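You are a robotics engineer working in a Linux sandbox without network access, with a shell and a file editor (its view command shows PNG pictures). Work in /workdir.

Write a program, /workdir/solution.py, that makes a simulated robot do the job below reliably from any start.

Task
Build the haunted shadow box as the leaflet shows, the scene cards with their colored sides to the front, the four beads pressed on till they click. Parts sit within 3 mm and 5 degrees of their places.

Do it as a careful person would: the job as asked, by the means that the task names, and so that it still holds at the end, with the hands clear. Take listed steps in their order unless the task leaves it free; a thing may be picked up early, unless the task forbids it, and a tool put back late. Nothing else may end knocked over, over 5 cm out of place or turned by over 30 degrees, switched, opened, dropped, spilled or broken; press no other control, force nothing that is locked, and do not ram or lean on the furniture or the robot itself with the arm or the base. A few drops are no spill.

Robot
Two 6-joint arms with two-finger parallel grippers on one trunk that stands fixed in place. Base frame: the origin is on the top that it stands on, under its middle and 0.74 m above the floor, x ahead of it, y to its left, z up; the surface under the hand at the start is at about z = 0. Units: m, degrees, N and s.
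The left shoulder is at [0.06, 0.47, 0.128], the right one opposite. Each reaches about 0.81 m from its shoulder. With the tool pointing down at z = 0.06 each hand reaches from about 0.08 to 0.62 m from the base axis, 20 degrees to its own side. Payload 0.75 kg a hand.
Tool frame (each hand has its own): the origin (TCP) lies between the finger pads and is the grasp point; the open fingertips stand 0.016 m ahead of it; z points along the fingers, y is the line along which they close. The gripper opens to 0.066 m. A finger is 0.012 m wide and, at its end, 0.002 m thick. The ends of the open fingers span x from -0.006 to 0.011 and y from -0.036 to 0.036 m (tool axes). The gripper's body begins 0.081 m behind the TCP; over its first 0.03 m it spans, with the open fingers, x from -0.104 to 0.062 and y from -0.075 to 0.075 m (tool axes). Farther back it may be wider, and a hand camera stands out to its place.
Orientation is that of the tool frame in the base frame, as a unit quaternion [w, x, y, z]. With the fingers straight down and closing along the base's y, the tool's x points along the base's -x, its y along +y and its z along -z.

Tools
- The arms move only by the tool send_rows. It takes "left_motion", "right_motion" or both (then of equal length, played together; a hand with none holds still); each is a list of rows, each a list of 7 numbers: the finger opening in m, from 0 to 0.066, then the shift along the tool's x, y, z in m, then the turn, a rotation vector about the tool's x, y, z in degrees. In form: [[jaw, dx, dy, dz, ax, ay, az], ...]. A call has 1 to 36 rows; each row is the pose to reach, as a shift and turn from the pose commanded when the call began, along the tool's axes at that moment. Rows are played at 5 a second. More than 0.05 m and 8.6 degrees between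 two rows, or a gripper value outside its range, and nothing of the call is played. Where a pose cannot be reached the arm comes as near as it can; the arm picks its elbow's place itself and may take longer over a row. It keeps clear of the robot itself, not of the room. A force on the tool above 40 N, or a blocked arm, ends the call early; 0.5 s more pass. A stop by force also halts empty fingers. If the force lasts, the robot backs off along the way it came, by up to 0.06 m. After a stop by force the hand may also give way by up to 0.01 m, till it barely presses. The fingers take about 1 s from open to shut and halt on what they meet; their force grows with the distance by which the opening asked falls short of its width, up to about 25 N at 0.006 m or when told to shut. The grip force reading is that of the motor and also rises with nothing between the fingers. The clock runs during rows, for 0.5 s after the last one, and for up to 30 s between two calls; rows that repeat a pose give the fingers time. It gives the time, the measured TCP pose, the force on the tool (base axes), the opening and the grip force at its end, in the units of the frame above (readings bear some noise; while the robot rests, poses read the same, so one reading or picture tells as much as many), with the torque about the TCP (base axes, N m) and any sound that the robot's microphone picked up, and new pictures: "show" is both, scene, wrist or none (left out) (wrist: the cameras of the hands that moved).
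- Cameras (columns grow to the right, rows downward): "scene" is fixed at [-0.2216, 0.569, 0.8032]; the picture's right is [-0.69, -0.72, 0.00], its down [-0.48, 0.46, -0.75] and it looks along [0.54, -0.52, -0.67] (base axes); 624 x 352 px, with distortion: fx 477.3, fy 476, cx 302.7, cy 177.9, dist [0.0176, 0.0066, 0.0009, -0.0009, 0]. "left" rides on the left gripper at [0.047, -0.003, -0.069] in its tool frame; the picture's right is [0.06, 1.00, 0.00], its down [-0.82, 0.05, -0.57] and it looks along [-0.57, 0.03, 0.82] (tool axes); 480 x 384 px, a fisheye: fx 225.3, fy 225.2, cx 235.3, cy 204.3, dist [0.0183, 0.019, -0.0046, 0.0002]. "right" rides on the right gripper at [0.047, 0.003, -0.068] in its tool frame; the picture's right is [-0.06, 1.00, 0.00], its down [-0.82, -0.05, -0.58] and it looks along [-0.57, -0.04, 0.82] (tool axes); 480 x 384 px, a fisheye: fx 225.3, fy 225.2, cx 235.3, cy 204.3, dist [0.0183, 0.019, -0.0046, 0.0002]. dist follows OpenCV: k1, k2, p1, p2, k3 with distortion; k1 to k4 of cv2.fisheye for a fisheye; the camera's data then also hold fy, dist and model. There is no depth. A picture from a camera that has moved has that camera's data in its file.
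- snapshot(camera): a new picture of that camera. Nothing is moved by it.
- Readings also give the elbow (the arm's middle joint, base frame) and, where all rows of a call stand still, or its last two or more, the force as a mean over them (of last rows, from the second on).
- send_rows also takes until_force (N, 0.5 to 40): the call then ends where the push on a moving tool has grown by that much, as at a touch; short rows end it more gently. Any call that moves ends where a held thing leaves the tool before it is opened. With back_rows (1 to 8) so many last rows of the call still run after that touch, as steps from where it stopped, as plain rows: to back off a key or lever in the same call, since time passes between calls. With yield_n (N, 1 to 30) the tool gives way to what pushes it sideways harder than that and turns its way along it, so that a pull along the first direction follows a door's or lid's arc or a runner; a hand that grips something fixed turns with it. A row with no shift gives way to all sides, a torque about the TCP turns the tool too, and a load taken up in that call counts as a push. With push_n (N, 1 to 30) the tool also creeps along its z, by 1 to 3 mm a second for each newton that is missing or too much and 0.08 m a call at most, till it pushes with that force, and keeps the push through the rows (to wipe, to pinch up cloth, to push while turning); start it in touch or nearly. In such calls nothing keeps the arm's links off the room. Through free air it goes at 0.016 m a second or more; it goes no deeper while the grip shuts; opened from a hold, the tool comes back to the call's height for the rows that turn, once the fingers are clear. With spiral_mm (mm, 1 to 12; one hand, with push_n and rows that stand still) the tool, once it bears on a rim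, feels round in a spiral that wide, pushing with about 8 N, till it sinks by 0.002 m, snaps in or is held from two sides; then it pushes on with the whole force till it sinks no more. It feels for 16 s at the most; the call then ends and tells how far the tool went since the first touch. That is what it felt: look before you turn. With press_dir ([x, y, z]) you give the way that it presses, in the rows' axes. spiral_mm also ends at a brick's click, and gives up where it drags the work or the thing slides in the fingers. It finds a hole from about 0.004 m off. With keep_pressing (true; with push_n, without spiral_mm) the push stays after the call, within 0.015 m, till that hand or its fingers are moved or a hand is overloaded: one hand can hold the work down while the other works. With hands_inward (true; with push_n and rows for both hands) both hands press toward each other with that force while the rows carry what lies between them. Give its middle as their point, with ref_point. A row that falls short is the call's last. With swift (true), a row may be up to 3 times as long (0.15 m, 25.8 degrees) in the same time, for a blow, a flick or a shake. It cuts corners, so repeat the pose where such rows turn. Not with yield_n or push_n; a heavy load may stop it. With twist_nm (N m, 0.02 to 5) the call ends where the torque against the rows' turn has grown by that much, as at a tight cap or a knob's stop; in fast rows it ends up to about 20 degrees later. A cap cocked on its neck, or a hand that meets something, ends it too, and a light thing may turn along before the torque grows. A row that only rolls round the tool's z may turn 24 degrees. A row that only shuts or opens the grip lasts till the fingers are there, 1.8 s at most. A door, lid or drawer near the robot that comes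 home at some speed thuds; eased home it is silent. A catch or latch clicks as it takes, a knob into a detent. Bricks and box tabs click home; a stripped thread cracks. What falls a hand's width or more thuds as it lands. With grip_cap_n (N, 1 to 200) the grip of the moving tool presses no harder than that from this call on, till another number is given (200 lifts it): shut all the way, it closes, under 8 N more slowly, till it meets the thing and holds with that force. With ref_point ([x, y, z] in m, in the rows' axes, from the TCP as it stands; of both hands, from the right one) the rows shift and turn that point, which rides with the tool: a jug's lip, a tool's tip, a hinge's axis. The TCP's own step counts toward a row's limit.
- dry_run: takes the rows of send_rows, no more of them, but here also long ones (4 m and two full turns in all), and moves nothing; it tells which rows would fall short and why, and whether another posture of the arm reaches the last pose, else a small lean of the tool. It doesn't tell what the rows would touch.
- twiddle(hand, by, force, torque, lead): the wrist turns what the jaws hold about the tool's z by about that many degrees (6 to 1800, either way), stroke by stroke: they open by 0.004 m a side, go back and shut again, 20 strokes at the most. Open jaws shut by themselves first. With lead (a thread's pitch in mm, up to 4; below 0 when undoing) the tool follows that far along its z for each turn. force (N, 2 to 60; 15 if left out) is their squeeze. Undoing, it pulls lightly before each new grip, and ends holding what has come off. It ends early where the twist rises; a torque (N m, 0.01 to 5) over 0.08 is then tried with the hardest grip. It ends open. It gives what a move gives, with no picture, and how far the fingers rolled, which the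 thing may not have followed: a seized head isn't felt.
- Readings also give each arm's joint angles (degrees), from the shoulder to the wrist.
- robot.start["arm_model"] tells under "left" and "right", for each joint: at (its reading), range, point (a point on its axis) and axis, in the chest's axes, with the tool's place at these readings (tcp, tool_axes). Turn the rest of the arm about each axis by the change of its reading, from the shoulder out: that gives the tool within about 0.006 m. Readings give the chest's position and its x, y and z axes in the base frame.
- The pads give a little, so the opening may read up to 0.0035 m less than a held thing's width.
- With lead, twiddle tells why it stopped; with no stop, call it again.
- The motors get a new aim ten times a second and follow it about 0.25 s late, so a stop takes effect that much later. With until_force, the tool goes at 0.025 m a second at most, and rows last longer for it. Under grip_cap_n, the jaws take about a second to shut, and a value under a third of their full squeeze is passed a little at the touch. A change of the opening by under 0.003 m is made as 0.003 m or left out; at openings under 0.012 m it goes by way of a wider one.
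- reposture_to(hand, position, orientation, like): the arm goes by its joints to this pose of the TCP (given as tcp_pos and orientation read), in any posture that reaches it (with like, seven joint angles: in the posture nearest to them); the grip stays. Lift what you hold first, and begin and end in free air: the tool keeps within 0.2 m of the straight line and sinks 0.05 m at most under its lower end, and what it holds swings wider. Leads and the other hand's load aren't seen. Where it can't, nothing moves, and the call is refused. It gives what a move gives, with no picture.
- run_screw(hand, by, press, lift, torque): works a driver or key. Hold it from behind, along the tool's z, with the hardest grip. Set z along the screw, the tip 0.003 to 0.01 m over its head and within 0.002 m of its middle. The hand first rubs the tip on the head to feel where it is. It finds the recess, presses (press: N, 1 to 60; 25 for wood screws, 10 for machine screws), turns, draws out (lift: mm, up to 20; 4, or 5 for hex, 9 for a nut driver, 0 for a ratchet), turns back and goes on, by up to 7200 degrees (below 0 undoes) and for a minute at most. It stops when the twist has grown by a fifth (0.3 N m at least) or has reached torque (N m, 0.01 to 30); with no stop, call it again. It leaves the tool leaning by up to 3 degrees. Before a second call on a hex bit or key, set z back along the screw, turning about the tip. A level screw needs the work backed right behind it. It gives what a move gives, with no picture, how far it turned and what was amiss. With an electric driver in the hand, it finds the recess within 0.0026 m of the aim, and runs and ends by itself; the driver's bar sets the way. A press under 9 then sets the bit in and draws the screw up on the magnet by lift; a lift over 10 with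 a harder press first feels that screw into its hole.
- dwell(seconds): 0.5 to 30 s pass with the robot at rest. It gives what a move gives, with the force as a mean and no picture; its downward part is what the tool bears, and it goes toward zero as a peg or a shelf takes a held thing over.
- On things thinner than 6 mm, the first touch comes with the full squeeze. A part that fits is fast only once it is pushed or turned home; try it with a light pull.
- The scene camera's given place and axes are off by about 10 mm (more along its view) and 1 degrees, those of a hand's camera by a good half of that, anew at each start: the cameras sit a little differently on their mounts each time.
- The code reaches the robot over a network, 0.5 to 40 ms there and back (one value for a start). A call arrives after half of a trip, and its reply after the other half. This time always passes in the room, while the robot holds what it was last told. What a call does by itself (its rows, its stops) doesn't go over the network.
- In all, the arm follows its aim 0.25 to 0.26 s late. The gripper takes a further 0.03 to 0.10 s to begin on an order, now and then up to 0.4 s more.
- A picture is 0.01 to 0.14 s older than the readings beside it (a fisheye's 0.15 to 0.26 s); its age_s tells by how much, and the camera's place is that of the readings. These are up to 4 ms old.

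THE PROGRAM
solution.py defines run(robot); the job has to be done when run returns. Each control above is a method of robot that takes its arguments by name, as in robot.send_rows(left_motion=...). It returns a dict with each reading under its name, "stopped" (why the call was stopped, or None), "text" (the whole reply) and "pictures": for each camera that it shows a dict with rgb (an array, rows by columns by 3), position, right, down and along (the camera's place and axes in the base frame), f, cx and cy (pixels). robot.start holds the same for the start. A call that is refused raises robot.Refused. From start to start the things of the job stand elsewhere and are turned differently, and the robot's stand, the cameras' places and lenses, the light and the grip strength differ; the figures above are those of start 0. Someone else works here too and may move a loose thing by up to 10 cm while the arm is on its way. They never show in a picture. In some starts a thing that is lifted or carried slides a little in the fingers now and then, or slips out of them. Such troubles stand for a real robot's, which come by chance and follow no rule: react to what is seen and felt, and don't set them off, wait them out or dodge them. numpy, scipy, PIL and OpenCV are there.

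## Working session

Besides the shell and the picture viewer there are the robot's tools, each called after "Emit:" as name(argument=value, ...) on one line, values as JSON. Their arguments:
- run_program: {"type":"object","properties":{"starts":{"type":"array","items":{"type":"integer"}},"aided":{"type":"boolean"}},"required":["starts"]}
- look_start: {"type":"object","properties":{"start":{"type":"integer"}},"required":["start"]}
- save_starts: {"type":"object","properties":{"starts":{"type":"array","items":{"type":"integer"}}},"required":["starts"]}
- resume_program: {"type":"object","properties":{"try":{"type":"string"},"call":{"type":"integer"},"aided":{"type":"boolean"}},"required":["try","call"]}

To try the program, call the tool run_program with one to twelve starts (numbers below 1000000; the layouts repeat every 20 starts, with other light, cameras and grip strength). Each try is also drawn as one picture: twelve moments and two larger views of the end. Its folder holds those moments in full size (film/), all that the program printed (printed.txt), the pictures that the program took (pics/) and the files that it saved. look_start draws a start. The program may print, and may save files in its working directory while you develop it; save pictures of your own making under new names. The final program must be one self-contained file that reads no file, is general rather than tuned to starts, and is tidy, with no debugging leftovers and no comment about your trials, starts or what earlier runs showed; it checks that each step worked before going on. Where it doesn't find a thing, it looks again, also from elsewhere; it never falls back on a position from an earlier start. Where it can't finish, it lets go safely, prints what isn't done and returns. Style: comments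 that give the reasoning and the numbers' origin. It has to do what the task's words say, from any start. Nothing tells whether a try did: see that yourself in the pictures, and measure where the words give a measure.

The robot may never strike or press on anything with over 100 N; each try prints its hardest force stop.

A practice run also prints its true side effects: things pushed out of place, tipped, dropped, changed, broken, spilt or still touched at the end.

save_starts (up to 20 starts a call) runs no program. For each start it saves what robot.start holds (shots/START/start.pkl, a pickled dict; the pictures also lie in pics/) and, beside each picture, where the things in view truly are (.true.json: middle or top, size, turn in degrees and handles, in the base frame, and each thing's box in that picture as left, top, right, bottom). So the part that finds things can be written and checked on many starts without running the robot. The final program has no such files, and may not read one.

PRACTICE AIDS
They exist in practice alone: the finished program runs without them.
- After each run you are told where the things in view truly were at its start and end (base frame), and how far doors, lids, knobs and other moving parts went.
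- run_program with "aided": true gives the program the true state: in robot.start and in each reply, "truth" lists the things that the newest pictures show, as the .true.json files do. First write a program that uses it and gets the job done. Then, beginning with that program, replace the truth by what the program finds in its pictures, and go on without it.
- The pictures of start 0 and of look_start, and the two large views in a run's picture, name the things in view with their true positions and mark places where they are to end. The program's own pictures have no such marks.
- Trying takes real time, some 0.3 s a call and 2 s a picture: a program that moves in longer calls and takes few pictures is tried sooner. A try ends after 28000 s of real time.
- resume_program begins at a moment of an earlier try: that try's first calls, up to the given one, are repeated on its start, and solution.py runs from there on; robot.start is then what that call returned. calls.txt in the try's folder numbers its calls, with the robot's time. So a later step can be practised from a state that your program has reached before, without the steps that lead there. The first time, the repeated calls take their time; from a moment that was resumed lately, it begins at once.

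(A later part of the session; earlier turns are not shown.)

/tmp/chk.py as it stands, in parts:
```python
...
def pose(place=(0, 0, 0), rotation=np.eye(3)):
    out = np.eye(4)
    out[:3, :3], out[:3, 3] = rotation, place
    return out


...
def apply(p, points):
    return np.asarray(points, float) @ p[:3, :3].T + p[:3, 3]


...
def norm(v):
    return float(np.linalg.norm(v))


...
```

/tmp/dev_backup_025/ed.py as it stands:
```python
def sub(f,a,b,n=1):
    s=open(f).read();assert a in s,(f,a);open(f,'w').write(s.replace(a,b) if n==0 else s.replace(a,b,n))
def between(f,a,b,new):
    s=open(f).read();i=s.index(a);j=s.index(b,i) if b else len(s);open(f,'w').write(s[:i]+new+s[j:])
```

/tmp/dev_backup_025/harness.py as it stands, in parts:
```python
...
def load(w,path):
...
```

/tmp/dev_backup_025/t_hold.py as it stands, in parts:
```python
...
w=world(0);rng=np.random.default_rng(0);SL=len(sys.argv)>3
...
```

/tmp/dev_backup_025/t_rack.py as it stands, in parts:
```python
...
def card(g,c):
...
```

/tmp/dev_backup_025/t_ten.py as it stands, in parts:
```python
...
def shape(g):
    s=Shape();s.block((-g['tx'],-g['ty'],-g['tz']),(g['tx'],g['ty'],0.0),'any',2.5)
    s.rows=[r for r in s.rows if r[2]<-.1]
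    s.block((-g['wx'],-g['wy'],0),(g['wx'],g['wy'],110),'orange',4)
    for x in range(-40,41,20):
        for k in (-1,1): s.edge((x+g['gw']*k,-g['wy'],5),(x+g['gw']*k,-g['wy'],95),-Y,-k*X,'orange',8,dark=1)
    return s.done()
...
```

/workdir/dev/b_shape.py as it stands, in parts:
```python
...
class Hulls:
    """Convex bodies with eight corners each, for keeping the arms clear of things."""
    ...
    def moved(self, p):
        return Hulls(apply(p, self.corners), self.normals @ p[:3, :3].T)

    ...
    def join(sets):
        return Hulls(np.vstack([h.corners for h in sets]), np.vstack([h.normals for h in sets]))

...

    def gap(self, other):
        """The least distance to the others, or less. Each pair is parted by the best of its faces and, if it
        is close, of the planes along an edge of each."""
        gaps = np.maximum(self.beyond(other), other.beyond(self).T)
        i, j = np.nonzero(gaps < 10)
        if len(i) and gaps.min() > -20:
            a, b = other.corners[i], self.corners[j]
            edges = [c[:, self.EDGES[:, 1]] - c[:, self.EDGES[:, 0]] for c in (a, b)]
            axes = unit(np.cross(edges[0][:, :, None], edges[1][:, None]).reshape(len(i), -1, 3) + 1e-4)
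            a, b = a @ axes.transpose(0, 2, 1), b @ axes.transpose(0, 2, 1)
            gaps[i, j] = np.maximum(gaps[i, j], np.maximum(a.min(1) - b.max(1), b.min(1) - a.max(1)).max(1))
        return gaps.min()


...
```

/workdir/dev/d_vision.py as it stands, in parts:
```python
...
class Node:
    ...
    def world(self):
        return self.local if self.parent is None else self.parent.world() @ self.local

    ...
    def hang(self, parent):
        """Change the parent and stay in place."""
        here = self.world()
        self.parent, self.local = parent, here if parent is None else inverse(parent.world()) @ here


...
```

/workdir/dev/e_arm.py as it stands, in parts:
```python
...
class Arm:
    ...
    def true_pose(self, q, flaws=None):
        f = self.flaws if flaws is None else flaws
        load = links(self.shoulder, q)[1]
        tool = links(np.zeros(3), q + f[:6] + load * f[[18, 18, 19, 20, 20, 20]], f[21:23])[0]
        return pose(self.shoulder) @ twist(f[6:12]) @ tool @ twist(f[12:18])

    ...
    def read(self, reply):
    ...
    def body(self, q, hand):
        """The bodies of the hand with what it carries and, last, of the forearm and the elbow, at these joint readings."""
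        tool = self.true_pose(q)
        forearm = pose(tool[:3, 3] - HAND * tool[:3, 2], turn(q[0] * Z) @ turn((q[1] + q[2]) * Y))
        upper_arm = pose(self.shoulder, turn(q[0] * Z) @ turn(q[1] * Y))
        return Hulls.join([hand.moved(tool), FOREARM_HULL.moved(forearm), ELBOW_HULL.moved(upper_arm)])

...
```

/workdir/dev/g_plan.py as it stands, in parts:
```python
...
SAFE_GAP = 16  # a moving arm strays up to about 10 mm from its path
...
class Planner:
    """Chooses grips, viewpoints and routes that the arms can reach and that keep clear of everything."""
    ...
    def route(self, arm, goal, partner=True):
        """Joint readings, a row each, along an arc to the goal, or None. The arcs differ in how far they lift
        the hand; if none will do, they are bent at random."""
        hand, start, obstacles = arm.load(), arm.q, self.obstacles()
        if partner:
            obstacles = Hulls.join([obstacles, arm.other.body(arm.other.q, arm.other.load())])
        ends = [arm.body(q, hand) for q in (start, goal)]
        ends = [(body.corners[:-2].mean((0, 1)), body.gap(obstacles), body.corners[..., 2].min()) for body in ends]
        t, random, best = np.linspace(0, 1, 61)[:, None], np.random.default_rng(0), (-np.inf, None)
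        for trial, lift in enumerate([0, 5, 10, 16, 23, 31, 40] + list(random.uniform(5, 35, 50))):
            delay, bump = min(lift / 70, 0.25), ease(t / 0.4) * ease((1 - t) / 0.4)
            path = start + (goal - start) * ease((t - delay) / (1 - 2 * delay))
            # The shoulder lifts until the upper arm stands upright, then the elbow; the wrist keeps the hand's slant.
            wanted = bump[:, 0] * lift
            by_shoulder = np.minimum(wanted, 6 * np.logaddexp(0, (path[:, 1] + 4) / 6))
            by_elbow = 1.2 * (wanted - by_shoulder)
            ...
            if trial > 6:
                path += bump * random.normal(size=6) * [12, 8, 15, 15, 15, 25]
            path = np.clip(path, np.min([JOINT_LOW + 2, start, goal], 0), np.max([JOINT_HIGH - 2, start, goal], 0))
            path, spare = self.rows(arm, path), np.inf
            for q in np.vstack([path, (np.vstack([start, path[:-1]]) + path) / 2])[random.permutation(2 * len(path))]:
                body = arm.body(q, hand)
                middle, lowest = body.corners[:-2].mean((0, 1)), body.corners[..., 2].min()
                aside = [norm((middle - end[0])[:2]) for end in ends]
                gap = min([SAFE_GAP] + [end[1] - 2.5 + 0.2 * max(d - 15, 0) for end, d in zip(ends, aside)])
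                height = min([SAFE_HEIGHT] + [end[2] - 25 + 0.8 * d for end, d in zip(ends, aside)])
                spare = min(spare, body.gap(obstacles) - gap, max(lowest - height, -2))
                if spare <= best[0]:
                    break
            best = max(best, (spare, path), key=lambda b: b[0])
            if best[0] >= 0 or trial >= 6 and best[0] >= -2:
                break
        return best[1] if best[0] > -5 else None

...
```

```bash
cd /workdir && cut -c1-210 runs/028_start56/dbg.txt | grep -v "^       palm" | head -90
```

```text
checkpoint 6 call 215
===== black card
STEP find black card [215] pic 0  
  [216] t=329.8 right rows 19 at [ 352.3 -361.2  285.3] err [ 0.29 -0.27  0.21] rot 0.23 F [-0.3  1.5 -1.3] jaw 65.9 
  [217] t=332.0 left rows 6 at [374.9 226.4 260.3] err [-0.45 -1.1   1.9 ] rot 0.24 F [-1.9  0.  -2.7] jaw 65.9 
  [218] fit pics [0] base:0.94/53 wall:1.00/3 rack:0.72/79 green card:0.92/91 white card:0.39/62
  [219] t=335.2 left rows 11 at [445.4 388.7 168.9] err [-0.23  0.78  0.43] rot 0.33 F [ 1.5 -0.2  2.4] jaw 65.9 
  [220] fit pics [1] base:0.80/158 candle:0.82/28 candle:0.81/27 wall:0.62/13 wall:0.67/92 blue card:0.70/10 purple card:0.83/6 rack:0.76/55 green card:0.91/91 white card:0.21/91 tray:1.00/6 roof:0.57/63
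  [221] t=339.0 left rows 14 at [304.1 327.2 194.4] err [ 1.   -0.72  0.3 ] rot 0.23 F [ 3.1 -0.5  1.5] jaw 65.9 
  [222] fit pics [2] base:0.85/74 candle:0.73/11 wall:0.86/7 wall:0.91/43 blue card:0.57/23 purple card:0.82/11 rack:0.65/54 green card:1.00/26 white card:0.56/91
  [223] t=342.5 left rows 10 at [448.5 273.5 151.9] err [-0.58  0.03  0.16] rot 0.23 F [-5.9  2.5 -2. ] jaw 65.9 
  [224] fit pics [3] base:0.50/4 rack:0.50/46 white card:0.54/26
  [225] t=348.8 left rows 26 at [427.1 329.5 118.7] err [ 0.17  0.25 -0.48] rot 0.11 F [-0.7 -0.1  1.2] jaw 65.9 
  [226] fit pics [4] base:0.83/108 candle:0.81/27 candle:0.91/22 wall:0.78/36 wall:0.00/5 blue card:0.90/20 purple card:1.00/3 rack:0.80/46 green card:0.98/86 white card:0.30/43 tray:0.92/12 roof:0.77/39
  [227] t=354.1 left rows 21 at [447.4 205.  147.9] err [-1.28  0.55 -3.03] rot 0.28 F [-5.8  3.9 -2.3] jaw 65.9 
  [228] fit pics [5] rack:0.48/33 green card:1.00/27 white card:0.09/54
dbg [442. 240.  27.] 0.76 [ 8 26 14  6] [445. 257.  20.] [-1.   -0.   -0.01]
dbg twins [(np.float64(0.76), np.float64(1.0), array([-1.  , -0.  , -0.01])), (np.float64(0.73), np.float64(-1.0), array([ 1.  ,  0.  , -0.01]))]
STEP pick black card [228] pic 6 [] [445. 257.  20.]
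  [229] t=384.8 left rows 21 at [477.6 323.9  98.9] err [ 0.31 -1.65  0.85] rot 0.06 F [-1.6  0.5 -0.1] jaw 65.9 
  [230] fit pics [6] rack:0.66/29 black card:0.92/107
       black card [ 0.51  0.07  0.    0.13 -0.41 -0.02] +- [0.52 0.89 0.89 0.21 0.37 0.23]
  [231] t=387.0 left rows 5 at [476.6 324.4  62.5] err [-0.23 -1.08 -0.44] rot 0.21 F [ 0.3 -0.2  2. ] jaw 22.2 
  [232] t=387.9 left rows 1 at [475.9 325.7  62.5] err [-1.02  0.31  0.03] rot 0.36 F [-1.1  0.7 -1. ] jaw 22.2 
  [233] t=388.9 left rows 1 at [478.  325.3  62.5] err [ 1.18 -0.14  0.02] rot 0.34 F [ 2.7 -2.2 -0.6] jaw 22.2 
  [234] t=389.8 left rows 1 at [477.9 325.3  62.5] err [ 1.07 -0.14 -0.01] rot 0.34 F [ 2.3 -0.6 -1.7] jaw 22.2 
  [235] t=390.7 left rows 1 at [477.9 325.3  62.5] err [ 1.08 -0.14 -0.01] rot 0.31 F [ 2.  -1.  -0.2] jaw 22.2 
  [236] t=391.6 left rows 1 at [476.3 325.8  62.5] err [-0.6   0.39 -0.  ] rot 0.19 F [-0.8 -0.9 -0.3] jaw 22.2 
  [237] t=393.3 left rows 5 at [476.6 325.   38. ] err [-0.1  -0.5   0.11] rot 0.25 F [ 1.  -0.3  2. ] jaw 22.2 
  [238] t=395.0 left rows 4 at [476.1 324.8  32.5] err [ 0.22 -1.   -0.55] rot 0.21 F [-1.  -0.4  2. ] jaw 22.2 contact
grip black card 10.1 12.0 25.1
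  [240] t=398.1 left rows 6 at [475.4 324.5  53.6] err [ 0.12 -0.38 -0.16] rot 0.13 F [-0.8 -1.2 -3.5] jaw 10.1 contact
STEP hand_over left [240] pic 7  
[241] send_rows: None | left joints allow a turn about the tool's z of: [130.0, -210.0] heard: thud 
  [241] t=403.4 left rows 19 at [244.4  72.9 280.9] err [-1.12 -1.88  3.58] rot 0.74 F [ 1.  -0.7  1.7] jaw 10.1 
  [242] t=409.6 right rows 22 at [264.4 -26.3 266.9] err [ 0.44 -0.51  0.53] rot 0.41 F [-0.7 -1.   0.7] jaw 65.9 
  [244] fit pics [7, 8] base:0.77/125 wall:0.99/100 wall:0.97/103 blue card:0.91/32 purple card:0.74/47 rack:0.89/19 green card:0.95/57 tray:0.97/38 roof:0.72/60 pumpkin:1.00/22 ghost:1.00/23 cat:1.00/18 bat:1.
       pinch [ 0.52 -0.38 -0.08  0.3   0.05  0.08] +- [0.26 0.11 0.26 0.13 0.2  0.13]
slid [ 0.52 -0.38 -0.08  0.3   0.05  0.08]
  [246] t=423.1 right rows 56 at [146.7  -7.5 349.3] err [ 2.2   0.39 -0.22] rot 0.37 F [ 0.4 -2.3 -0.3] jaw 65.9 
  [248] fit pics [9, 10] base:0.87/162 wall:0.96/100 wall:0.98/113 blue card:0.91/32 purple card:0.66/47 rack:0.78/18 green card:0.84/82 white card:0.23/13 tray:0.97/37 roof:0.72/58 pumpkin:1.00/22 ghost:1.00/2
  [249] t=425.5 right rows 5 at [150.8  26.  320.6] err [0.76 0.21 1.72] rot 0.41 F [-0.8 -2.8 -1.5] jaw 13.7 
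  [250] t=427.2 right rows 5 at [154.2  45.4 302.5] err [ 1.04  0.69 -0.28] rot 0.22 F [-1.  -5.2 -2.5] jaw 13.7 
  [251] t=428.2 right rows 1 at [153.3  45.4 302.6] err [0.11 0.77 1.08] rot 0.45 F [0.9 2.  1.2] jaw 13.7 
grip black card 2.0 3.0 25.2
  [254] t=432.5 left rows 7 at [250.9 103.4 315.8] err [-1.   -0.85 -0.05] rot 0.33 F [-1.   0.3 -2.1] jaw 28.1 contact
  [256] t=443.5 right rows 48 at [307.2 -59.4 266.9] err [-0.21 -0.28  0.8 ] rot 0.26 F [-1.1 -0.9  0. ] jaw 2.0 
  [257] t=449.7 left rows 24 at [231.6  -4.5 189.7] err [0.38 0.45 1.13] rot 0.17 F [0.1 2.9 0.2] jaw 65.9 
  [258] fit pics [11] base:0.99/78 wall:0.84/112 wall:0.84/49 blue card:0.77/31 purple card:0.90/49
  [259] t=451.4 left rows 4 at [231.4  -6.  182.5] err [0.59 0.32 1.61] rot 0.15 F [0.5 1.3 1.6] jaw 65.9 
  [261] fit pics [12, 13] base:0.86/237 candle:0.53/17 candle:0.78/23 wall:0.82/121 wall:0.83/120 blue card:0.71/62 purple card:0.59/83 black card:0.87/123
       pinch [ 0.25 -0.03  0.11  0.03 -0.38  0.17] +- [0.28 0.08 0.27 0.3  0.14 0.1 ]
slid [ 0.25 -0.03  0.11  0.03 -0.38  0.17]
  [262] t=453.8 right rows 6 at [306.4 -59.9 246.4] err [-1.06 -0.34  2.34] rot 0.45 F [3.7 4.8 1.6] jaw 2.0 
  [263] t=454.9 right rows 2 at [307.9 -59.3 241.6] err [ 0.44  0.2  -0.46] rot 0.19 F [0.1 0.2 1.5] jaw 2.0 contact
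hover [  0.74   0.36 112.57   0.09  -0.14  -0.1 ]
  [264] t=456.6 right rows 5 at [307.2 -59.9 235.4] err [-0.26 -0.38  0.84] rot 0.18 F [3.7 5.9 2.4] jaw 2.0 contact
probe [  0.03  -0.2  106.37   0.09  -0.16   0.02]
  [265] t=457.8 right rows 2 at [307.5 -58.8 228.8] err [ 0.05  0.76 -0.26] rot 0.12 F [1.  0.8 1.9] jaw 2.0 contact
  [267] fit pics [14, 15] base:0.89/223 candle:0.47/19 candle:0.59/22 wall:0.78/95 wall:0.88/129 blue card:0.94/32 purple card:0.31/39 black card:0.87/126
slid [-0.07 -0.01 -0.24  0.16  0.05  0.01]
seen [ -0.29   0.64 100.05   0.1    0.23  -0.04]
  [268] t=463.1 right rows 20 at [307.6 -59.6 139.7] err [ 0.21 -0.19  0.87] rot 0.26 F [0.2 0.1 1.7] jaw 2.0 contact
  [270] fit pics [16, 17] base:0.99/171 candle:0.40/5 candle:0.40/5 wall:0.86/84 wall:0.94/86 blue card:0.97/38 purple card:0.42/38 black card:0.85/100
       pinch [-0.25  0.06  0.61 -0.38 -0.44 -0.02] +- [0.33 0.06 0.22 0.18 0.19 0.1 ]
slid [-0.25  0.06  0.61 -0.38 -0.44 -0.02]
seen [ 0.78 -1.    9.88 -0.41 -0.3   0.2 ]
  [271] t=464.5 right rows 1 at [306.9 -60.1 138.2] err [-0.79 -0.49 -1.31] rot 0.32 F [-0.3 -0.5 -1.9] jaw 2.0 contact
  [273] t=467.8 right rows 7 at [305.5 -68.3 182.7] err [-1.64 -0.54  0.26] rot 0.15 F [-0.7  0.1 -2.4] jaw 14.0 contact
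  [275] fit pics [18, 19] base:0.95/195 candle:0.35/17 candle:0.41/17 wall:0.79/115 wall:0.94/101 blue card:0.82/50 purple card:0.37/62 black card:0.86/70
       black card [-0.11 -0.13  0.31 -0.09  0.16 -0.05] +- [0.65 0.68 0.17 0.21 0.35 0.17]
end [-0.11 -0.13  0.31 -0.09  0.16 -0.05] (np.float64(0.8571428571428571), 70) 0.7004151101755627
The shadow box is built.
calls 275 pics 20 time 467.8 cpu 36.154153381
```

View /workdir/runs/028_start56/film.png

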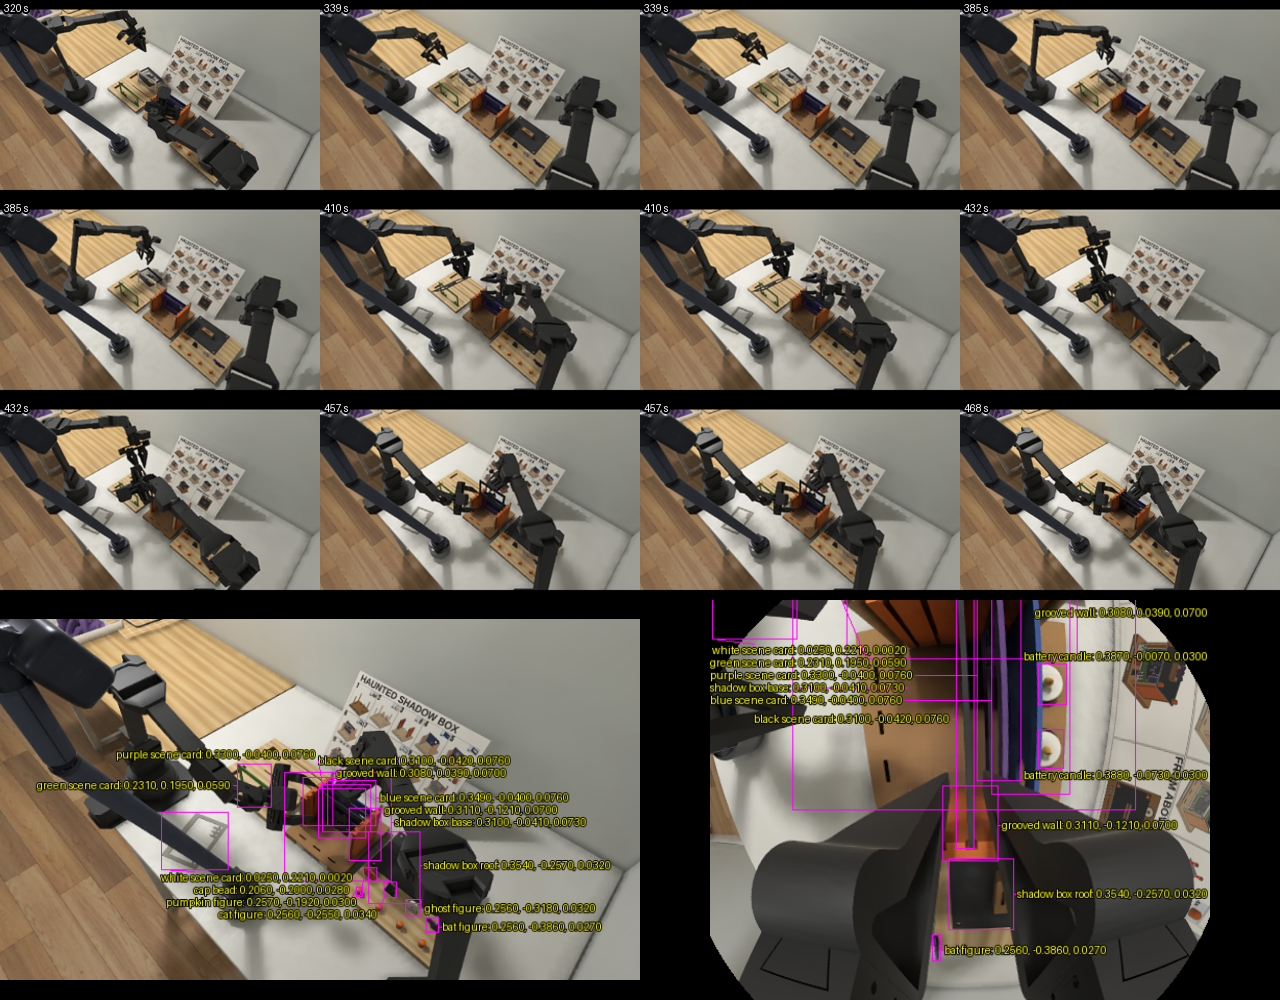

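```bash
cd /workdir/dev && cat > t_route.py <<'E'
import sys,pickle
del sys.argv[1:]
from t_hold import *
import harness
np.set_printoptions(precision=1,suppress=True,linewidth=200)
d='../runs/028_start56/';L=pickle.load(open(d+'log.pkl','rb'));M=pickle.load(open(d+'moves.pkl','rb'))
harness.load(w,d+'cp_6.pkl');load([L[6]]);P=Planner(w);a=w.left;c=w.cards[2]
m0=[m for m in M if m['n']==238][0];m=[m for m in M if m['n']==241][0]
a.q=m0['q'];a.tool.local=a.true_pose(a.q);a.pinch.local=pose(PAD);c.hang(a.pinch);a.held=c;a.opening=10
a.q=m['q0'];a.tool.local=a.true_pose(a.q)
w.right.q=[x for x in M if x['n']==216][0]['q']
path=P.route(a,m['goal']);print(len(path))
wh=w.cards[4].shape.hulls.moved(w.cards[4].world());print(w.cards[4].world()[:3,3])
path=np.vstack([a.q,path])
fine=np.array([np.interp(np.arange(0,len(path)-1,.25),np.arange(len(path)),x) for x in path.T]).T
def lagged(tau):
    o=[fine[0]]
    for q in fine[1:]: o.append(o[-1]+(q-o[-1])*(1-np.exp(-.05/tau)))
    return np.array(o)
lg=lagged(.2)
for k in range(0,44,1):
    b=a.body(fine[k],a.load());card=b.corners[-3]
    print(k/4,a.true_pose(fine[k])[:3,3],'gap',round(b.gap(wh),1),'card x',card[:,0].min().round(),'z',card[:,2].min().round(),card[:,2].max().round(),'| lagged',round(a.body(lg[k],a.load()).gap(wh),1))
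E
OMP_NUM_THREADS=1 python3 t_route.py
```

```text
19
[365.6 197.5   5. ]
0.0 [475.6 324.6  53.7] gap 12.3 card x 379.0 z 39.0 44.0 | lagged 12.3
0.25 [475.1 324.8  55.6] gap 11.7 card x 379.0 z 41.0 46.0 | lagged 12.1
0.5 [474.6 324.9  57.6] gap 11.2 card x 378.0 z 43.0 48.0 | lagged 11.9
0.75 [474.  325.1  59.5] gap 10.7 card x 378.0 z 45.0 50.0 | lagged 11.7
1.0 [473.5 325.3  61.4] gap 10.2 card x 377.0 z 47.0 52.0 | lagged 11.3
1.25 [472.2 325.6  66. ] gap 8.8 card x 376.0 z 51.0 56.0 | lagged 10.8
1.5 [470.8 326.   70.6] gap 7.4 card x 374.0 z 56.0 61.0 | lagged 10.1
1.75 [469.4 326.4  75.2] gap 5.9 card x 373.0 z 60.0 65.0 | lagged 9.2
2.0 [467.9 326.8  79.8] gap 4.4 card x 371.0 z 65.0 70.0 | lagged 8.2
2.25 [465.3 324.2  86.7] gap 0.0 card x 367.0 z 72.0 78.0 | lagged 6.4
2.5 [462.5 321.6  93.7] gap -4.5 card x 363.0 z 79.0 85.0 | lagged 4.1
2.75 [459.5 319.2 100.6] gap -9.1 card x 358.0 z 86.0 93.0 | lagged 1.3
3.0 [456.5 316.7 107.5] gap -13.9 card x 353.0 z 93.0 101.0 | lagged -1.9
3.25 [453.4 312.6 113.6] gap -11.9 card x 348.0 z 98.0 108.0 | lagged -5.6
3.5 [450.3 308.5 119.6] gap -6.4 card x 342.0 z 104.0 116.0 | lagged -9.8
3.75 [447.  304.6 125.6] gap -0.5 card x 336.0 z 110.0 123.0 | lagged -14.3
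4.0 [443.6 300.6 131.6] gap 5.4 card x 330.0 z 115.0 130.0 | lagged -14.2
4.25 [440.2 295.9 137. ] gap 10.5 card x 324.0 z 120.0 137.0 | lagged -9.0
4.5 [436.7 291.2 142.4] gap 15.5 card x 318.0 z 125.0 144.0 | lagged -3.6
4.75 [433.1 286.6 147.8] gap 20.5 card x 312.0 z 129.0 151.0 | lagged 1.9
5.0 [429.4 282.1 153.2] gap 25.3 card x 305.0 z 134.0 158.0 | lagged 7.2
5.25 [425.9 277.2 157.9] gap 28.3 card x 299.0 z 138.0 165.0 | lagged 12.2
5.5 [422.3 272.3 162.6] gap 33.0 card x 293.0 z 142.0 171.0 | lagged 17.0
5.75 [418.6 267.5 167.3] gap 36.2 card x 286.0 z 146.0 177.0 | lagged 21.6
6.0 [414.8 262.7 171.9] gap 40.6 card x 280.0 z 150.0 184.0 | lagged 24.8
6.25 [411.3 257.8 175.8] gap 43.3 card x 274.0 z 153.0 189.0 | lagged 29.5
6.5 [407.8 253.  179.6] gap 45.8 card x 268.0 z 156.0 194.0 | lagged 32.6
6.75 [404.2 248.2 183.4] gap 48.3 card x 262.0 z 159.0 200.0 | lagged 36.9
7.0 [400.5 243.5 187.3] gap 50.6 card x 256.0 z 162.0 205.0 | lagged 40.2
7.25 [397.  238.7 190.7] gap 52.4 card x 251.0 z 165.0 210.0 | lagged 43.1
7.5 [393.3 234.  194.2] gap 54.3 card x 245.0 z 167.0 214.0 | lagged 45.8
7.75 [389.6 229.4 197.7] gap 56.9 card x 240.0 z 170.0 219.0 | lagged 48.2
8.0 [385.8 224.9 201.2] gap 59.6 card x 234.0 z 173.0 224.0 | lagged 50.4
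8.25 [382.  220.4 204.7] gap 62.2 card x 228.0 z 175.0 229.0 | lagged 52.4
8.5 [378.1 216.  208.2] gap 64.8 card x 223.0 z 178.0 233.0 | lagged 54.9
8.75 [374.1 211.7 211.8] gap 67.5 card x 217.0 z 180.0 238.0 | lagged 57.7
9.0 [370.1 207.4 215.3] gap 70.1 card x 212.0 z 183.0 243.0 | lagged 60.4
9.25 [366.  203.3 218.8] gap 72.7 card x 206.0 z 186.0 247.0 | lagged 63.2
9.5 [361.8 199.2 222.4] gap 75.4 card x 201.0 z 188.0 252.0 | lagged 65.9
9.75 [357.6 195.2 225.9] gap 78.0 card x 196.0 z 191.0 256.0 | lagged 68.5
10.0 [353.3 191.3 229.5] gap 80.7 card x 190.0 z 194.0 261.0 | lagged 71.2
10.25 [348.9 187.4 233.1] gap 83.3 card x 185.0 z 196.0 265.0 | lagged 73.9
10.5 [344.5 183.7 236.7] gap 86.0 card x 180.0 z 199.0 269.0 | lagged 76.5
10.75 [340.1 180.  240.3] gap 88.6 card x 175.0 z 202.0 273.0 | lagged 79.2
```

```bash
cd /workdir/dev && python3 - <<'E'
import json,glob,numpy as np
for s in range(20):
    T={}
    for f in glob.glob(f'../shots/{s}/**/*.true.json',recursive=True):
        for t in json.load(open(f))['things']: T[t['name']]=t
    g=lambda n:[(np.round(np.array(t['centre'][:2])*1000).tolist(),round(t['yaw']+90)) for k,t in T.items() if n in k]
    print(s,'leaf',g('leaflet'),[np.round(np.array(t['size'])*1000) for k,t in T.items() if 'leaflet' in k and s<2],'rack',g('scene rack'),'tray',g('trimmings'),'base',g('base'))
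E
cat t_leaf2.py | head -30
```

```text
0 leaf [] [] rack [] tray [] base [([336.0, -47.0], 4)]
1 leaf [] [] rack [] tray [] base [([340.0, -28.0], -7)]
2 leaf [] [] rack [] tray [] base [([289.0, -36.0], -1)]
3 leaf [] [] rack [] tray [] base [([292.0, -31.0], 8)]
4 leaf [] [] rack [] tray [] base [([382.0, -24.0], 11)]
5 leaf [] [] rack [] tray [] base [([293.0, -34.0], 1)]
6 leaf [] [] rack [] tray [] base [([296.0, -38.0], -4)]
7 leaf [] [] rack [] tray [] base [([289.0, -33.0], 3)]
8 leaf [] [] rack [] tray [] base [([329.0, -36.0], 6)]
9 leaf [] [] rack [] tray [] base [([353.0, -37.0], 0)]
10 leaf [] [] rack [] tray [] base [([332.0, -36.0], 11)]
11 leaf [] [] rack [] tray [] base [([315.0, -38.0], 9)]
12 leaf [] [] rack [] tray [] base [([343.0, -45.0], -12)]
13 leaf [] [] rack [] tray [] base [([287.0, -34.0], -3)]
14 leaf [] [] rack [] tray [] base [([310.0, -41.0], 13)]
15 leaf [] [] rack [] tray [] base [([323.0, -19.0], 2)]
16 leaf [] [] rack [] tray [] base [([310.0, -41.0], 1)]
17 leaf [] [] rack [] tray [] base [([333.0, -21.0], 6)]
18 leaf [] [] rack [] tray [] base [([370.0, -64.0], 4)]
19 leaf [] [] rack [] tray [] base [([297.0, -60.0], 2)]
import pickle,lib,cv2,json,numpy as np,glob
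from f_world import *
from scipy.optimize import minimize
L=pickle.load(open('../runs/010_start0/log.pkl','rb'))
# triangulate leaflet plane from hand views by photo-consistency
def grid(x,us,vs):
    u,v=np.meshgrid(us,vs);P=np.stack([v*np.sin(np.radians(x[3])),u,v*np.cos(np.radians(x[3]))],-1)
    return P@turn(x[2]*Z).T+[x[0],x[1],0]
def samp(p,C,P):
    q=lib.proj(p,lib.ap(lib.inv(C),P.reshape(-1,3)/1000)).reshape(*P.shape[:2],2).astype(np.float32)
    g=cv2.remap(p['rgb'].mean(2).astype(np.float32),q[...,0],q[...,1],cv2.INTER_LINEAR);return g
def hp(g,s=1.): g=cv2.GaussianBlur(g,(0,0),s)-cv2.GaussianBlur(g,(0,0),5*s);g=np.clip(g,-25,25);return (g-g.mean())/(g.std()+1e-6)
def cam(i): C=L[i]['cam'].copy();C[:3,3]/=1000;return C
us=np.arange(230,-260,-3.);vs=np.arange(320,0,-3.)
best=None
def f(x): P=grid([x[0],0,x[1],x[2]],us,vs);a=[hp(samp(L[i],cam(i),P)) for i in (10,30,36)];return -(a[0]*a[1]+a[1]*a[2]+a[0]*a[2]).mean()
r=min((minimize(f,[x0,0,t],method='Nelder-Mead',options=dict(initial_simplex=np.array([x0,0,t])+np.vstack([[0,0,0],np.diag([10,3,3])]))) for x0 in (485,520) for t in (12,20)),key=lambda r:r.fun);print(r.x,r.fun)
x0=np.array([r.x[0],0,r.x[1],r.x[2]]);P=grid(x0,us,vs);T=[samp(L[i],cam(i),P) for i in (10,30,36)];cv2.imwrite('/workdir/v/a.png',cv2.resize(np.hstack(T),None,fx=3,fy=3))
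us2=us[(us<190)&(us>-200)];vs2=vs[(vs<270)&(vs>20)];t=hp(samp(L[36],cam(36),grid(x0,us2,vs2)),1.5)
for s in range(20):
    d=pickle.load(open(f'../shots/{s}/start.pkl','rb'));p=d['pictures']['scene'];C=lib.camT(p)
    tr=json.load(open(glob.glob(f'../shots/{s}/**/*scene.true.json',recursive=True)[0]));tr=tr if isinstance(tr,list) else [v for v in tr.values() if isinstance(v,list) and v and isinstance(v[0],dict)][0]
    g=lambda x:-(hp(samp(p,C,grid([x[0],x[1],x[2],x0[3]],us2,vs2)),1.5)*t).mean()
    b=min(((g([x,y,0]),x,y) for x in range(450,600,10) for y in range(-60,70,10)));r=minimize(g,[b[1],b[2],0.],method='Nelder-Mead',options=dict(initial_simplex=np.array([b[1],b[2],0])+np.vstack([[0,0,0],np.diag([5,5,3])])))
    c=lambda n:np.mean([q['centre'][0]*1000 for q in tr if n in q['name']] or [np.nan])
    print(s,r.x.round(0),round(r.fun,2),'base',round(r.x[0]-c('base')),'rack',np.round(r.x[0]-c('card')),'roof',np.round(r.x[0]-c('roof')))
```

```bash
cd /workdir/dev && cp g_plan.py /tmp/g_plan_old.py && python3 - <<'E'
from ed import *
sub('b_shape.py','''    def gap(self, other):
        """The least distance to the others, or less. Each pair''','''    def gap(self, other):
        return self.gaps(other).min()

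    def gaps(self, other):
        """The distance to each of the others, or less. Each pair''')
sub('b_shape.py','''        i, j = np.nonzero(gaps < 10)
        if len(i) and gaps.min() > -20:
''','''        i, j = np.nonzero((gaps < 10) & (gaps > -20))
        if len(i):
''')
sub('b_shape.py','''        return gaps.min()
''','''        return gaps.min(1)
''')
sub('g_plan.py','''body.gap(obstacles), body.corners[..., 2].min()) for body in ends]''','''body.gaps(obstacles), body.corners[..., 2].min()) for body in ends]''')
sub('g_plan.py','''                gap = min([SAFE_GAP] + [end[1] - 2.5 + 0.2 * max(d - 15, 0) for end, d in zip(ends, aside)])
''','''                gaps = np.min([end[1] - 2.5 + 0.2 * max(d - 15, 0) for end, d in zip(ends, aside)], 0).clip(max=SAFE_GAP)
''')
sub('g_plan.py','''spare = min(spare, body.gap(obstacles) - gap, max''','''spare = min(spare, (body.gaps(obstacles) - gaps).min(), max''')
E
sed -n '/def gap(/,/return gaps.min/p' b_shape.py
cat > t_route2.py <<'E'
"""replay logged travels with route variants"""
import sys,pickle,re,time,importlib.util,multiprocessing as mp
A=sys.argv[:];del sys.argv[1:]
from t_hold import *
import harness,g_plan
def variant(path):
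    s=importlib.util.spec_from_file_location('v',path);m=importlib.util.module_from_spec(s);s.loader.exec_module(m);return m.Planner(w)
V={k:variant(p) for k,p in eval(A[2]).items()}
def cases(run):
    d=f'../runs/{run}/';L=[p for p in pickle.load(open(d+'log.pkl','rb')) if 'poses' in p];M=pickle.load(open(d+'moves.pkl','rb'));T=open(d+'dbg.txt').read()
    cps=[(int(k),int(n)) for k,n in re.findall(r'checkpoint (\d+) call (\d+)',T)];last={}
    for m in M:
        if m['free'] and m['rows']>=7 and m['n']>cps[0][1] and len(last)==2:
            k=[k for k,n in cps if n<m['n']][-1];harness.load(w,d+f'cp_{k}.pkl')
            before=[p for p in L if p['call']<m['n']][-1];after=([p for p in L if p['call']>m['n']] or [before])[0]
            a=w.arms[m['hand']=='right'];part=w.parts[k];holder=next((x for x,mm in ((a,m),(a.other,last[a.other.name])) if mm['held']),None)
            load([after if holder else before])
            if holder: holder.pinch.local=pose(PAD);part.hang(holder.pinch);holder.held=part
            for x,q in ((a,m['q0']),(a.other,last[a.other.name]['q'])):
                x.q=q;x.nudge=np.eye(4);x.tool.local=x.true_pose(q);x.opening=x.jaw=max(2,2*x.fingers[1].local[1,3]) if x.held else 66
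            if holder and norm(apply(part.local,part.middle))>90: last[m['hand']]=m;continue
            yield m,a,part
        last[m['hand']]=m
def job(run):
    out=[]
    for m,a,part in cases(run):
        r={}
        for k,P in V.items():
            t=time.process_time();p=P.route(a,m['goal']);t=time.process_time()-t
            if p is None: r[k]=(np.nan,0,t,'');continue
            p=np.vstack([a.q,p]);fine=np.array([np.interp(np.arange(0,len(p)-.9,.25),np.arange(len(p)),x) for x in p.T]).T
            nodes=[n for n in w.things if all(n is not x.held for x in w.arms)];O=[n.shape.hulls.moved(n.world()) for n in nodes];names=[n.name for n,o in zip(nodes,O) for _ in o.corners];O=Hulls.join(O);h=a.load()
            G=np.array([a.body(q,h).gaps(O) for q in fine]);e=np.minimum(G[0],G[-1]);g=np.where(G.min(0)<e-1.5,G.min(0),99)
            r[k]=(g.min(),len(p),t,names[g.argmin()])
        out.append((run,m['n'],a.name,part.name,bool(a.held),r))
    return out
if __name__=='__main__':
    with mp.Pool(2) as p: R=sum(p.map(job,eval(A[1])),[])
    pickle.dump(R,open('/tmp/routes.pkl','wb'))
    for k in V:
        g=np.array([r[5][k][:3] for r in R]);print(k,len(g),'none',np.isnan(g[:,0]).sum(),'approach under 2,4,6,8,10,12:',[int((g[:,0]<x).sum()) for x in (2,4,6,8,10,12)],'rows',g[:,1].mean().round(1),'cpu',g[:,2].mean().round(2))
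    for r in R:
        if any(not v[0]>6 for v in r[5].values()): print(*r[:5],{k:(round(float(v[0]),1),v[3]) for k,v in r[5].items()})
E
time OMP_NUM_THREADS=1 python3 t_route2.py "['026_start59','026_start61','026_start64','026_start67']" "{'old':'/tmp/g_plan_old.py','new':'g_plan.py'}" | head -60
```

```text
    def gap(self, other):
        return self.gaps(other).min()

    def gaps(self, other):
        """The distance to each of the others, or less. Each pair is parted by the best of its faces and, if it
        is close, of the planes along an edge of each."""
        gaps = np.maximum(self.beyond(other), other.beyond(self).T)
        i, j = np.nonzero((gaps < 10) & (gaps > -20))
        if len(i):
            a, b = other.corners[i], self.corners[j]
            edges = [c[:, self.EDGES[:, 1]] - c[:, self.EDGES[:, 0]] for c in (a, b)]
            axes = unit(np.cross(edges[0][:, :, None], edges[1][:, None]).reshape(len(i), -1, 3) + 1e-4)
            a, b = a @ axes.transpose(0, 2, 1), b @ axes.transpose(0, 2, 1)
            gaps[i, j] = np.maximum(gaps[i, j], np.maximum(a.min(1) - b.max(1), b.min(1) - a.max(1)).max(1))
        return gaps.min(1)
old 357 none 0 approach under 2,4,6,8,10,12: [0, 1, 1, 6, 9, 25] rows 20.8 cpu 0.06
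new 357 none 0 approach under 2,4,6,8,10,12: [0, 1, 1, 3, 3, 10] rows 21.2 cpu 0.06
026_start64 86 right candle True {'old': (2.6, 'base'), 'new': (2.8, 'base')}
real	0m34.876s
user	1m5.614s
sys	0m1.503s
```

```bash
cd /workdir; ls dev; cat solution.py; cat dev/use.sh; wc -l dev/[a-h]_*.py
```

```text
__pycache__
a_geom.py
b_shape.py
build.py
c_parts.py
d_vision.py
devv.py
driver.py
e_arm.py
ed.py
f_world.py
g_plan.py
h_job.py
harness.py
head.txt
lib.py
sum.sh
sum2.sh
t_a.py
t_at.py
t_b.py
t_base.py
t_bead.py
t_bias.py
t_c.py
t_card.py
t_cg.py
t_crop.py
t_fig.py
t_find.py
t_fine.py
t_finger.py
t_held.py
t_hold.py
t_hold2.py
t_hull.py
t_insp.py
t_leaf.py
t_leaf2.py
t_lie.py
t_moved.py
t_near.py
t_paint.py
t_plan.py
t_pump.py
t_rack.py
t_route.py
t_route2.py
t_sag.py
t_sheet.py
t_slide.py
t_ten.py
t_tray.py
t_tray2.py
t_true.py
t_wall.py
t_why.py
t_x.py
t_x2.py
t_x3.py
t_x4.py
t_x5.py
t_zoom.py
taps.py
use.sh
import sys; sys.path.insert(0,'/workdir/dev')
import harness,traceback,pickle,os
import h_job
from h_job import *
h=harness.h
RESUME='/workdir/runs/026_start56/cp_6.pkl'
ONLY=[6]   # part indices
DROPS={}    # part index: count
_install=Job.install
def install(J,part):
    w=J.world;k=w.parts.index(part)
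    if not h.world: h.world=w;h.drops={w.parts[i]:n for i,n in DROPS.items()}
    if part.parent is w.base and not part.lost or ONLY and k not in ONLY: J.to_do.remove(part);return
    harness.save(w,k);print('=====',part.name)
    try: _install(J,part)
    except Setback as e:
        if not DROPS: raise
        print('FAILED',e);J.recover();J.persist('letting go',J.let_go);part.lost=True
Job.install=install
_go=Job.go_along
def go(arm,path):
    h.travelling=True
    try: _go(arm,path)
    finally: h.travelling=False
Job.go_along=staticmethod(go)
def traced(name):
    f=getattr(Job,name)
    def g(J,*a):
        t=[(x['name'],np.round(np.array(x['centre'])*1000),np.round(np.array(x['size'])*1000),x['yaw']) for x in h.truth or [] if getattr(a[0],'name','?').split()[0] in x['name']] if name=='pick' else ''
        print('STEP',name,getattr(a[0],'name',''),f'[{h.n}] pic {len(h.log)}',t if name=='pick' and a[0].was_lost else '',apply(a[0].world(),a[0].middle).round() if name=='pick' and a[0].was_lost else '')
        if name=='find': a[0].was_lost=True
        return f(J,*a)
    setattr(Job,name,g)
Part.was_lost=False
for n in ('find','pick','hand_over','examine','set_down','drag'):
    if hasattr(Job,n): traced(n)
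MISS=0
if MISS:
    h.inject=None;_aim=Job.aim;_tap=Job.tap_in
    def tap(J,arm,*a):
        if isinstance(arm.held,Figure) and not hasattr(arm.held,'missed'): arm.held.missed=1;h.inject=MISS*turn(h.rng.uniform(0,360)*Z)@X;print('dbg inject',h.inject)
        return _tap(J,arm,*a)
    Job.tap_in=tap
    Job.aim=lambda J,arm,angle,shift,tilt=(0,0,0):_aim(J,arm,angle,shift+(0 if h.inject is None else h.inject),tilt)
    def pr(*a,**k):
        if a[0]=='probe': h.inject=None
        print(*a,**k)
    h_job.print=pr
LOST=6
def prep(J):
    w=J.world;harness.load(w,RESUME)
    if LOST:
        p=w.parts[LOST];p.hang(None);p.lost=True
        for a in w.arms: a.anchor_command()
if RESUME: Job.prepare=prep
if ONLY or DROPS: Job.inspect=lambda J: None
def run(robot):
    h.rng=np.random.default_rng(0 if RESUME else int(robot.start['pictures']['left']['rgb'].sum()))
    robot=harness.start(robot)
    try: h_job.run(robot)
    except Exception: traceback.print_exc(file=sys.stdout)
    harness.finish()
# use.sh ONLY DROPS [RESUME]
sed "s|^ONLY=None|ONLY=$1|; s|^DROPS={}|DROPS=$2|; s|^RESUME=None|RESUME=${3:-None}|" /workdir/dev/driver.py > /workdir/solution.py
    47 dev/a_geom.py
   155 dev/b_shape.py
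   194 dev/c_parts.py
   417 dev/d_vision.py
   311 dev/e_arm.py
   397 dev/f_world.py
   297 dev/g_plan.py
   555 dev/h_job.py
  2373 total
```

Emit:
resume_program(try="runs/026_start56", call=223)

```text
start 56: the program ran to its end; ended at 480 s after 68 calls; force stops 0; side effects: none; picture: runs/029_start56/film.png
truly, at the start (base frame, m): shadow box base middle [0.31, -0.041, 0.073], turned -89.0 degrees; grooved wall middle [0.261, 0.33, 0.067], turned -90.0 degrees; grooved wall middle [0.385, 0.33, 0.067], turned -90.0 degrees; white scene card middle [0.371, 0.195, 0.059], turned -90.0 degrees; green scene card middle [0.231, 0.195, 0.059], turned -90.0 degrees; black scene card middle [0.415, 0.195, 0.059], turned -90.0 degrees; purple scene card middle [0.323, 0.195, 0.059], turned -90.0 degrees; blue scene card middle [0.277, 0.195, 0.059], turned -90.0 degrees; battery candle middle [0.328, -0.393, 0.041], turned -90.0 degrees; battery candle middle [0.396, -0.393, 0.041], turned -90.0 degrees; shadow box roof middle [0.354, -0.257, 0.032], turned -90.0 degrees; ghost figure middle [0.256, -0.318, 0.032], turned -90.0 degrees; pumpkin figure middle [0.257, -0.192, 0.03], turned -90.0 degrees; cat figure middle [0.256, -0.255, 0.034], turned -90.0 degrees; bat figure middle [0.256, -0.386, 0.027], turned -90.0 degrees; cap bead middle [0.206, -0.2, 0.028], turned 90.0 degrees
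truly, at the end (base frame, m): shadow box base middle [0.31, -0.041, 0.073], turned -89.0 degrees; grooved wall middle [0.311, -0.121, 0.07], turned 91.0 degrees; grooved wall middle [0.309, 0.039, 0.07], turned -89.0 degrees; white scene card middle [0.371, 0.195, 0.059], turned -90.0 degrees; green scene card middle [0.231, 0.195, 0.059], turned -90.0 degrees; black scene card middle [0.31, -0.041, 0.076], turned -89.0 degrees; purple scene card middle [0.33, -0.04, 0.076], turned -89.0 degrees; blue scene card middle [0.35, -0.04, 0.076], turned -89.0 degrees; battery candle middle [0.387, -0.007, 0.03], turned 171.0 degrees; battery candle middle [0.388, -0.073, 0.03], turned -62.0 degrees; shadow box roof middle [0.354, -0.257, 0.032], turned -90.0 degrees; ghost figure middle [0.256, -0.318, 0.032], turned -90.0 degrees; pumpkin figure middle [0.257, -0.192, 0.03], turned -90.0 degrees; cat figure middle [0.256, -0.255, 0.034], turned -90.0 degrees; bat figure middle [0.256, -0.386, 0.027], turned -90.0 degrees; cap bead middle [0.206, -0.2, 0.028], turned 90.0 degrees
```

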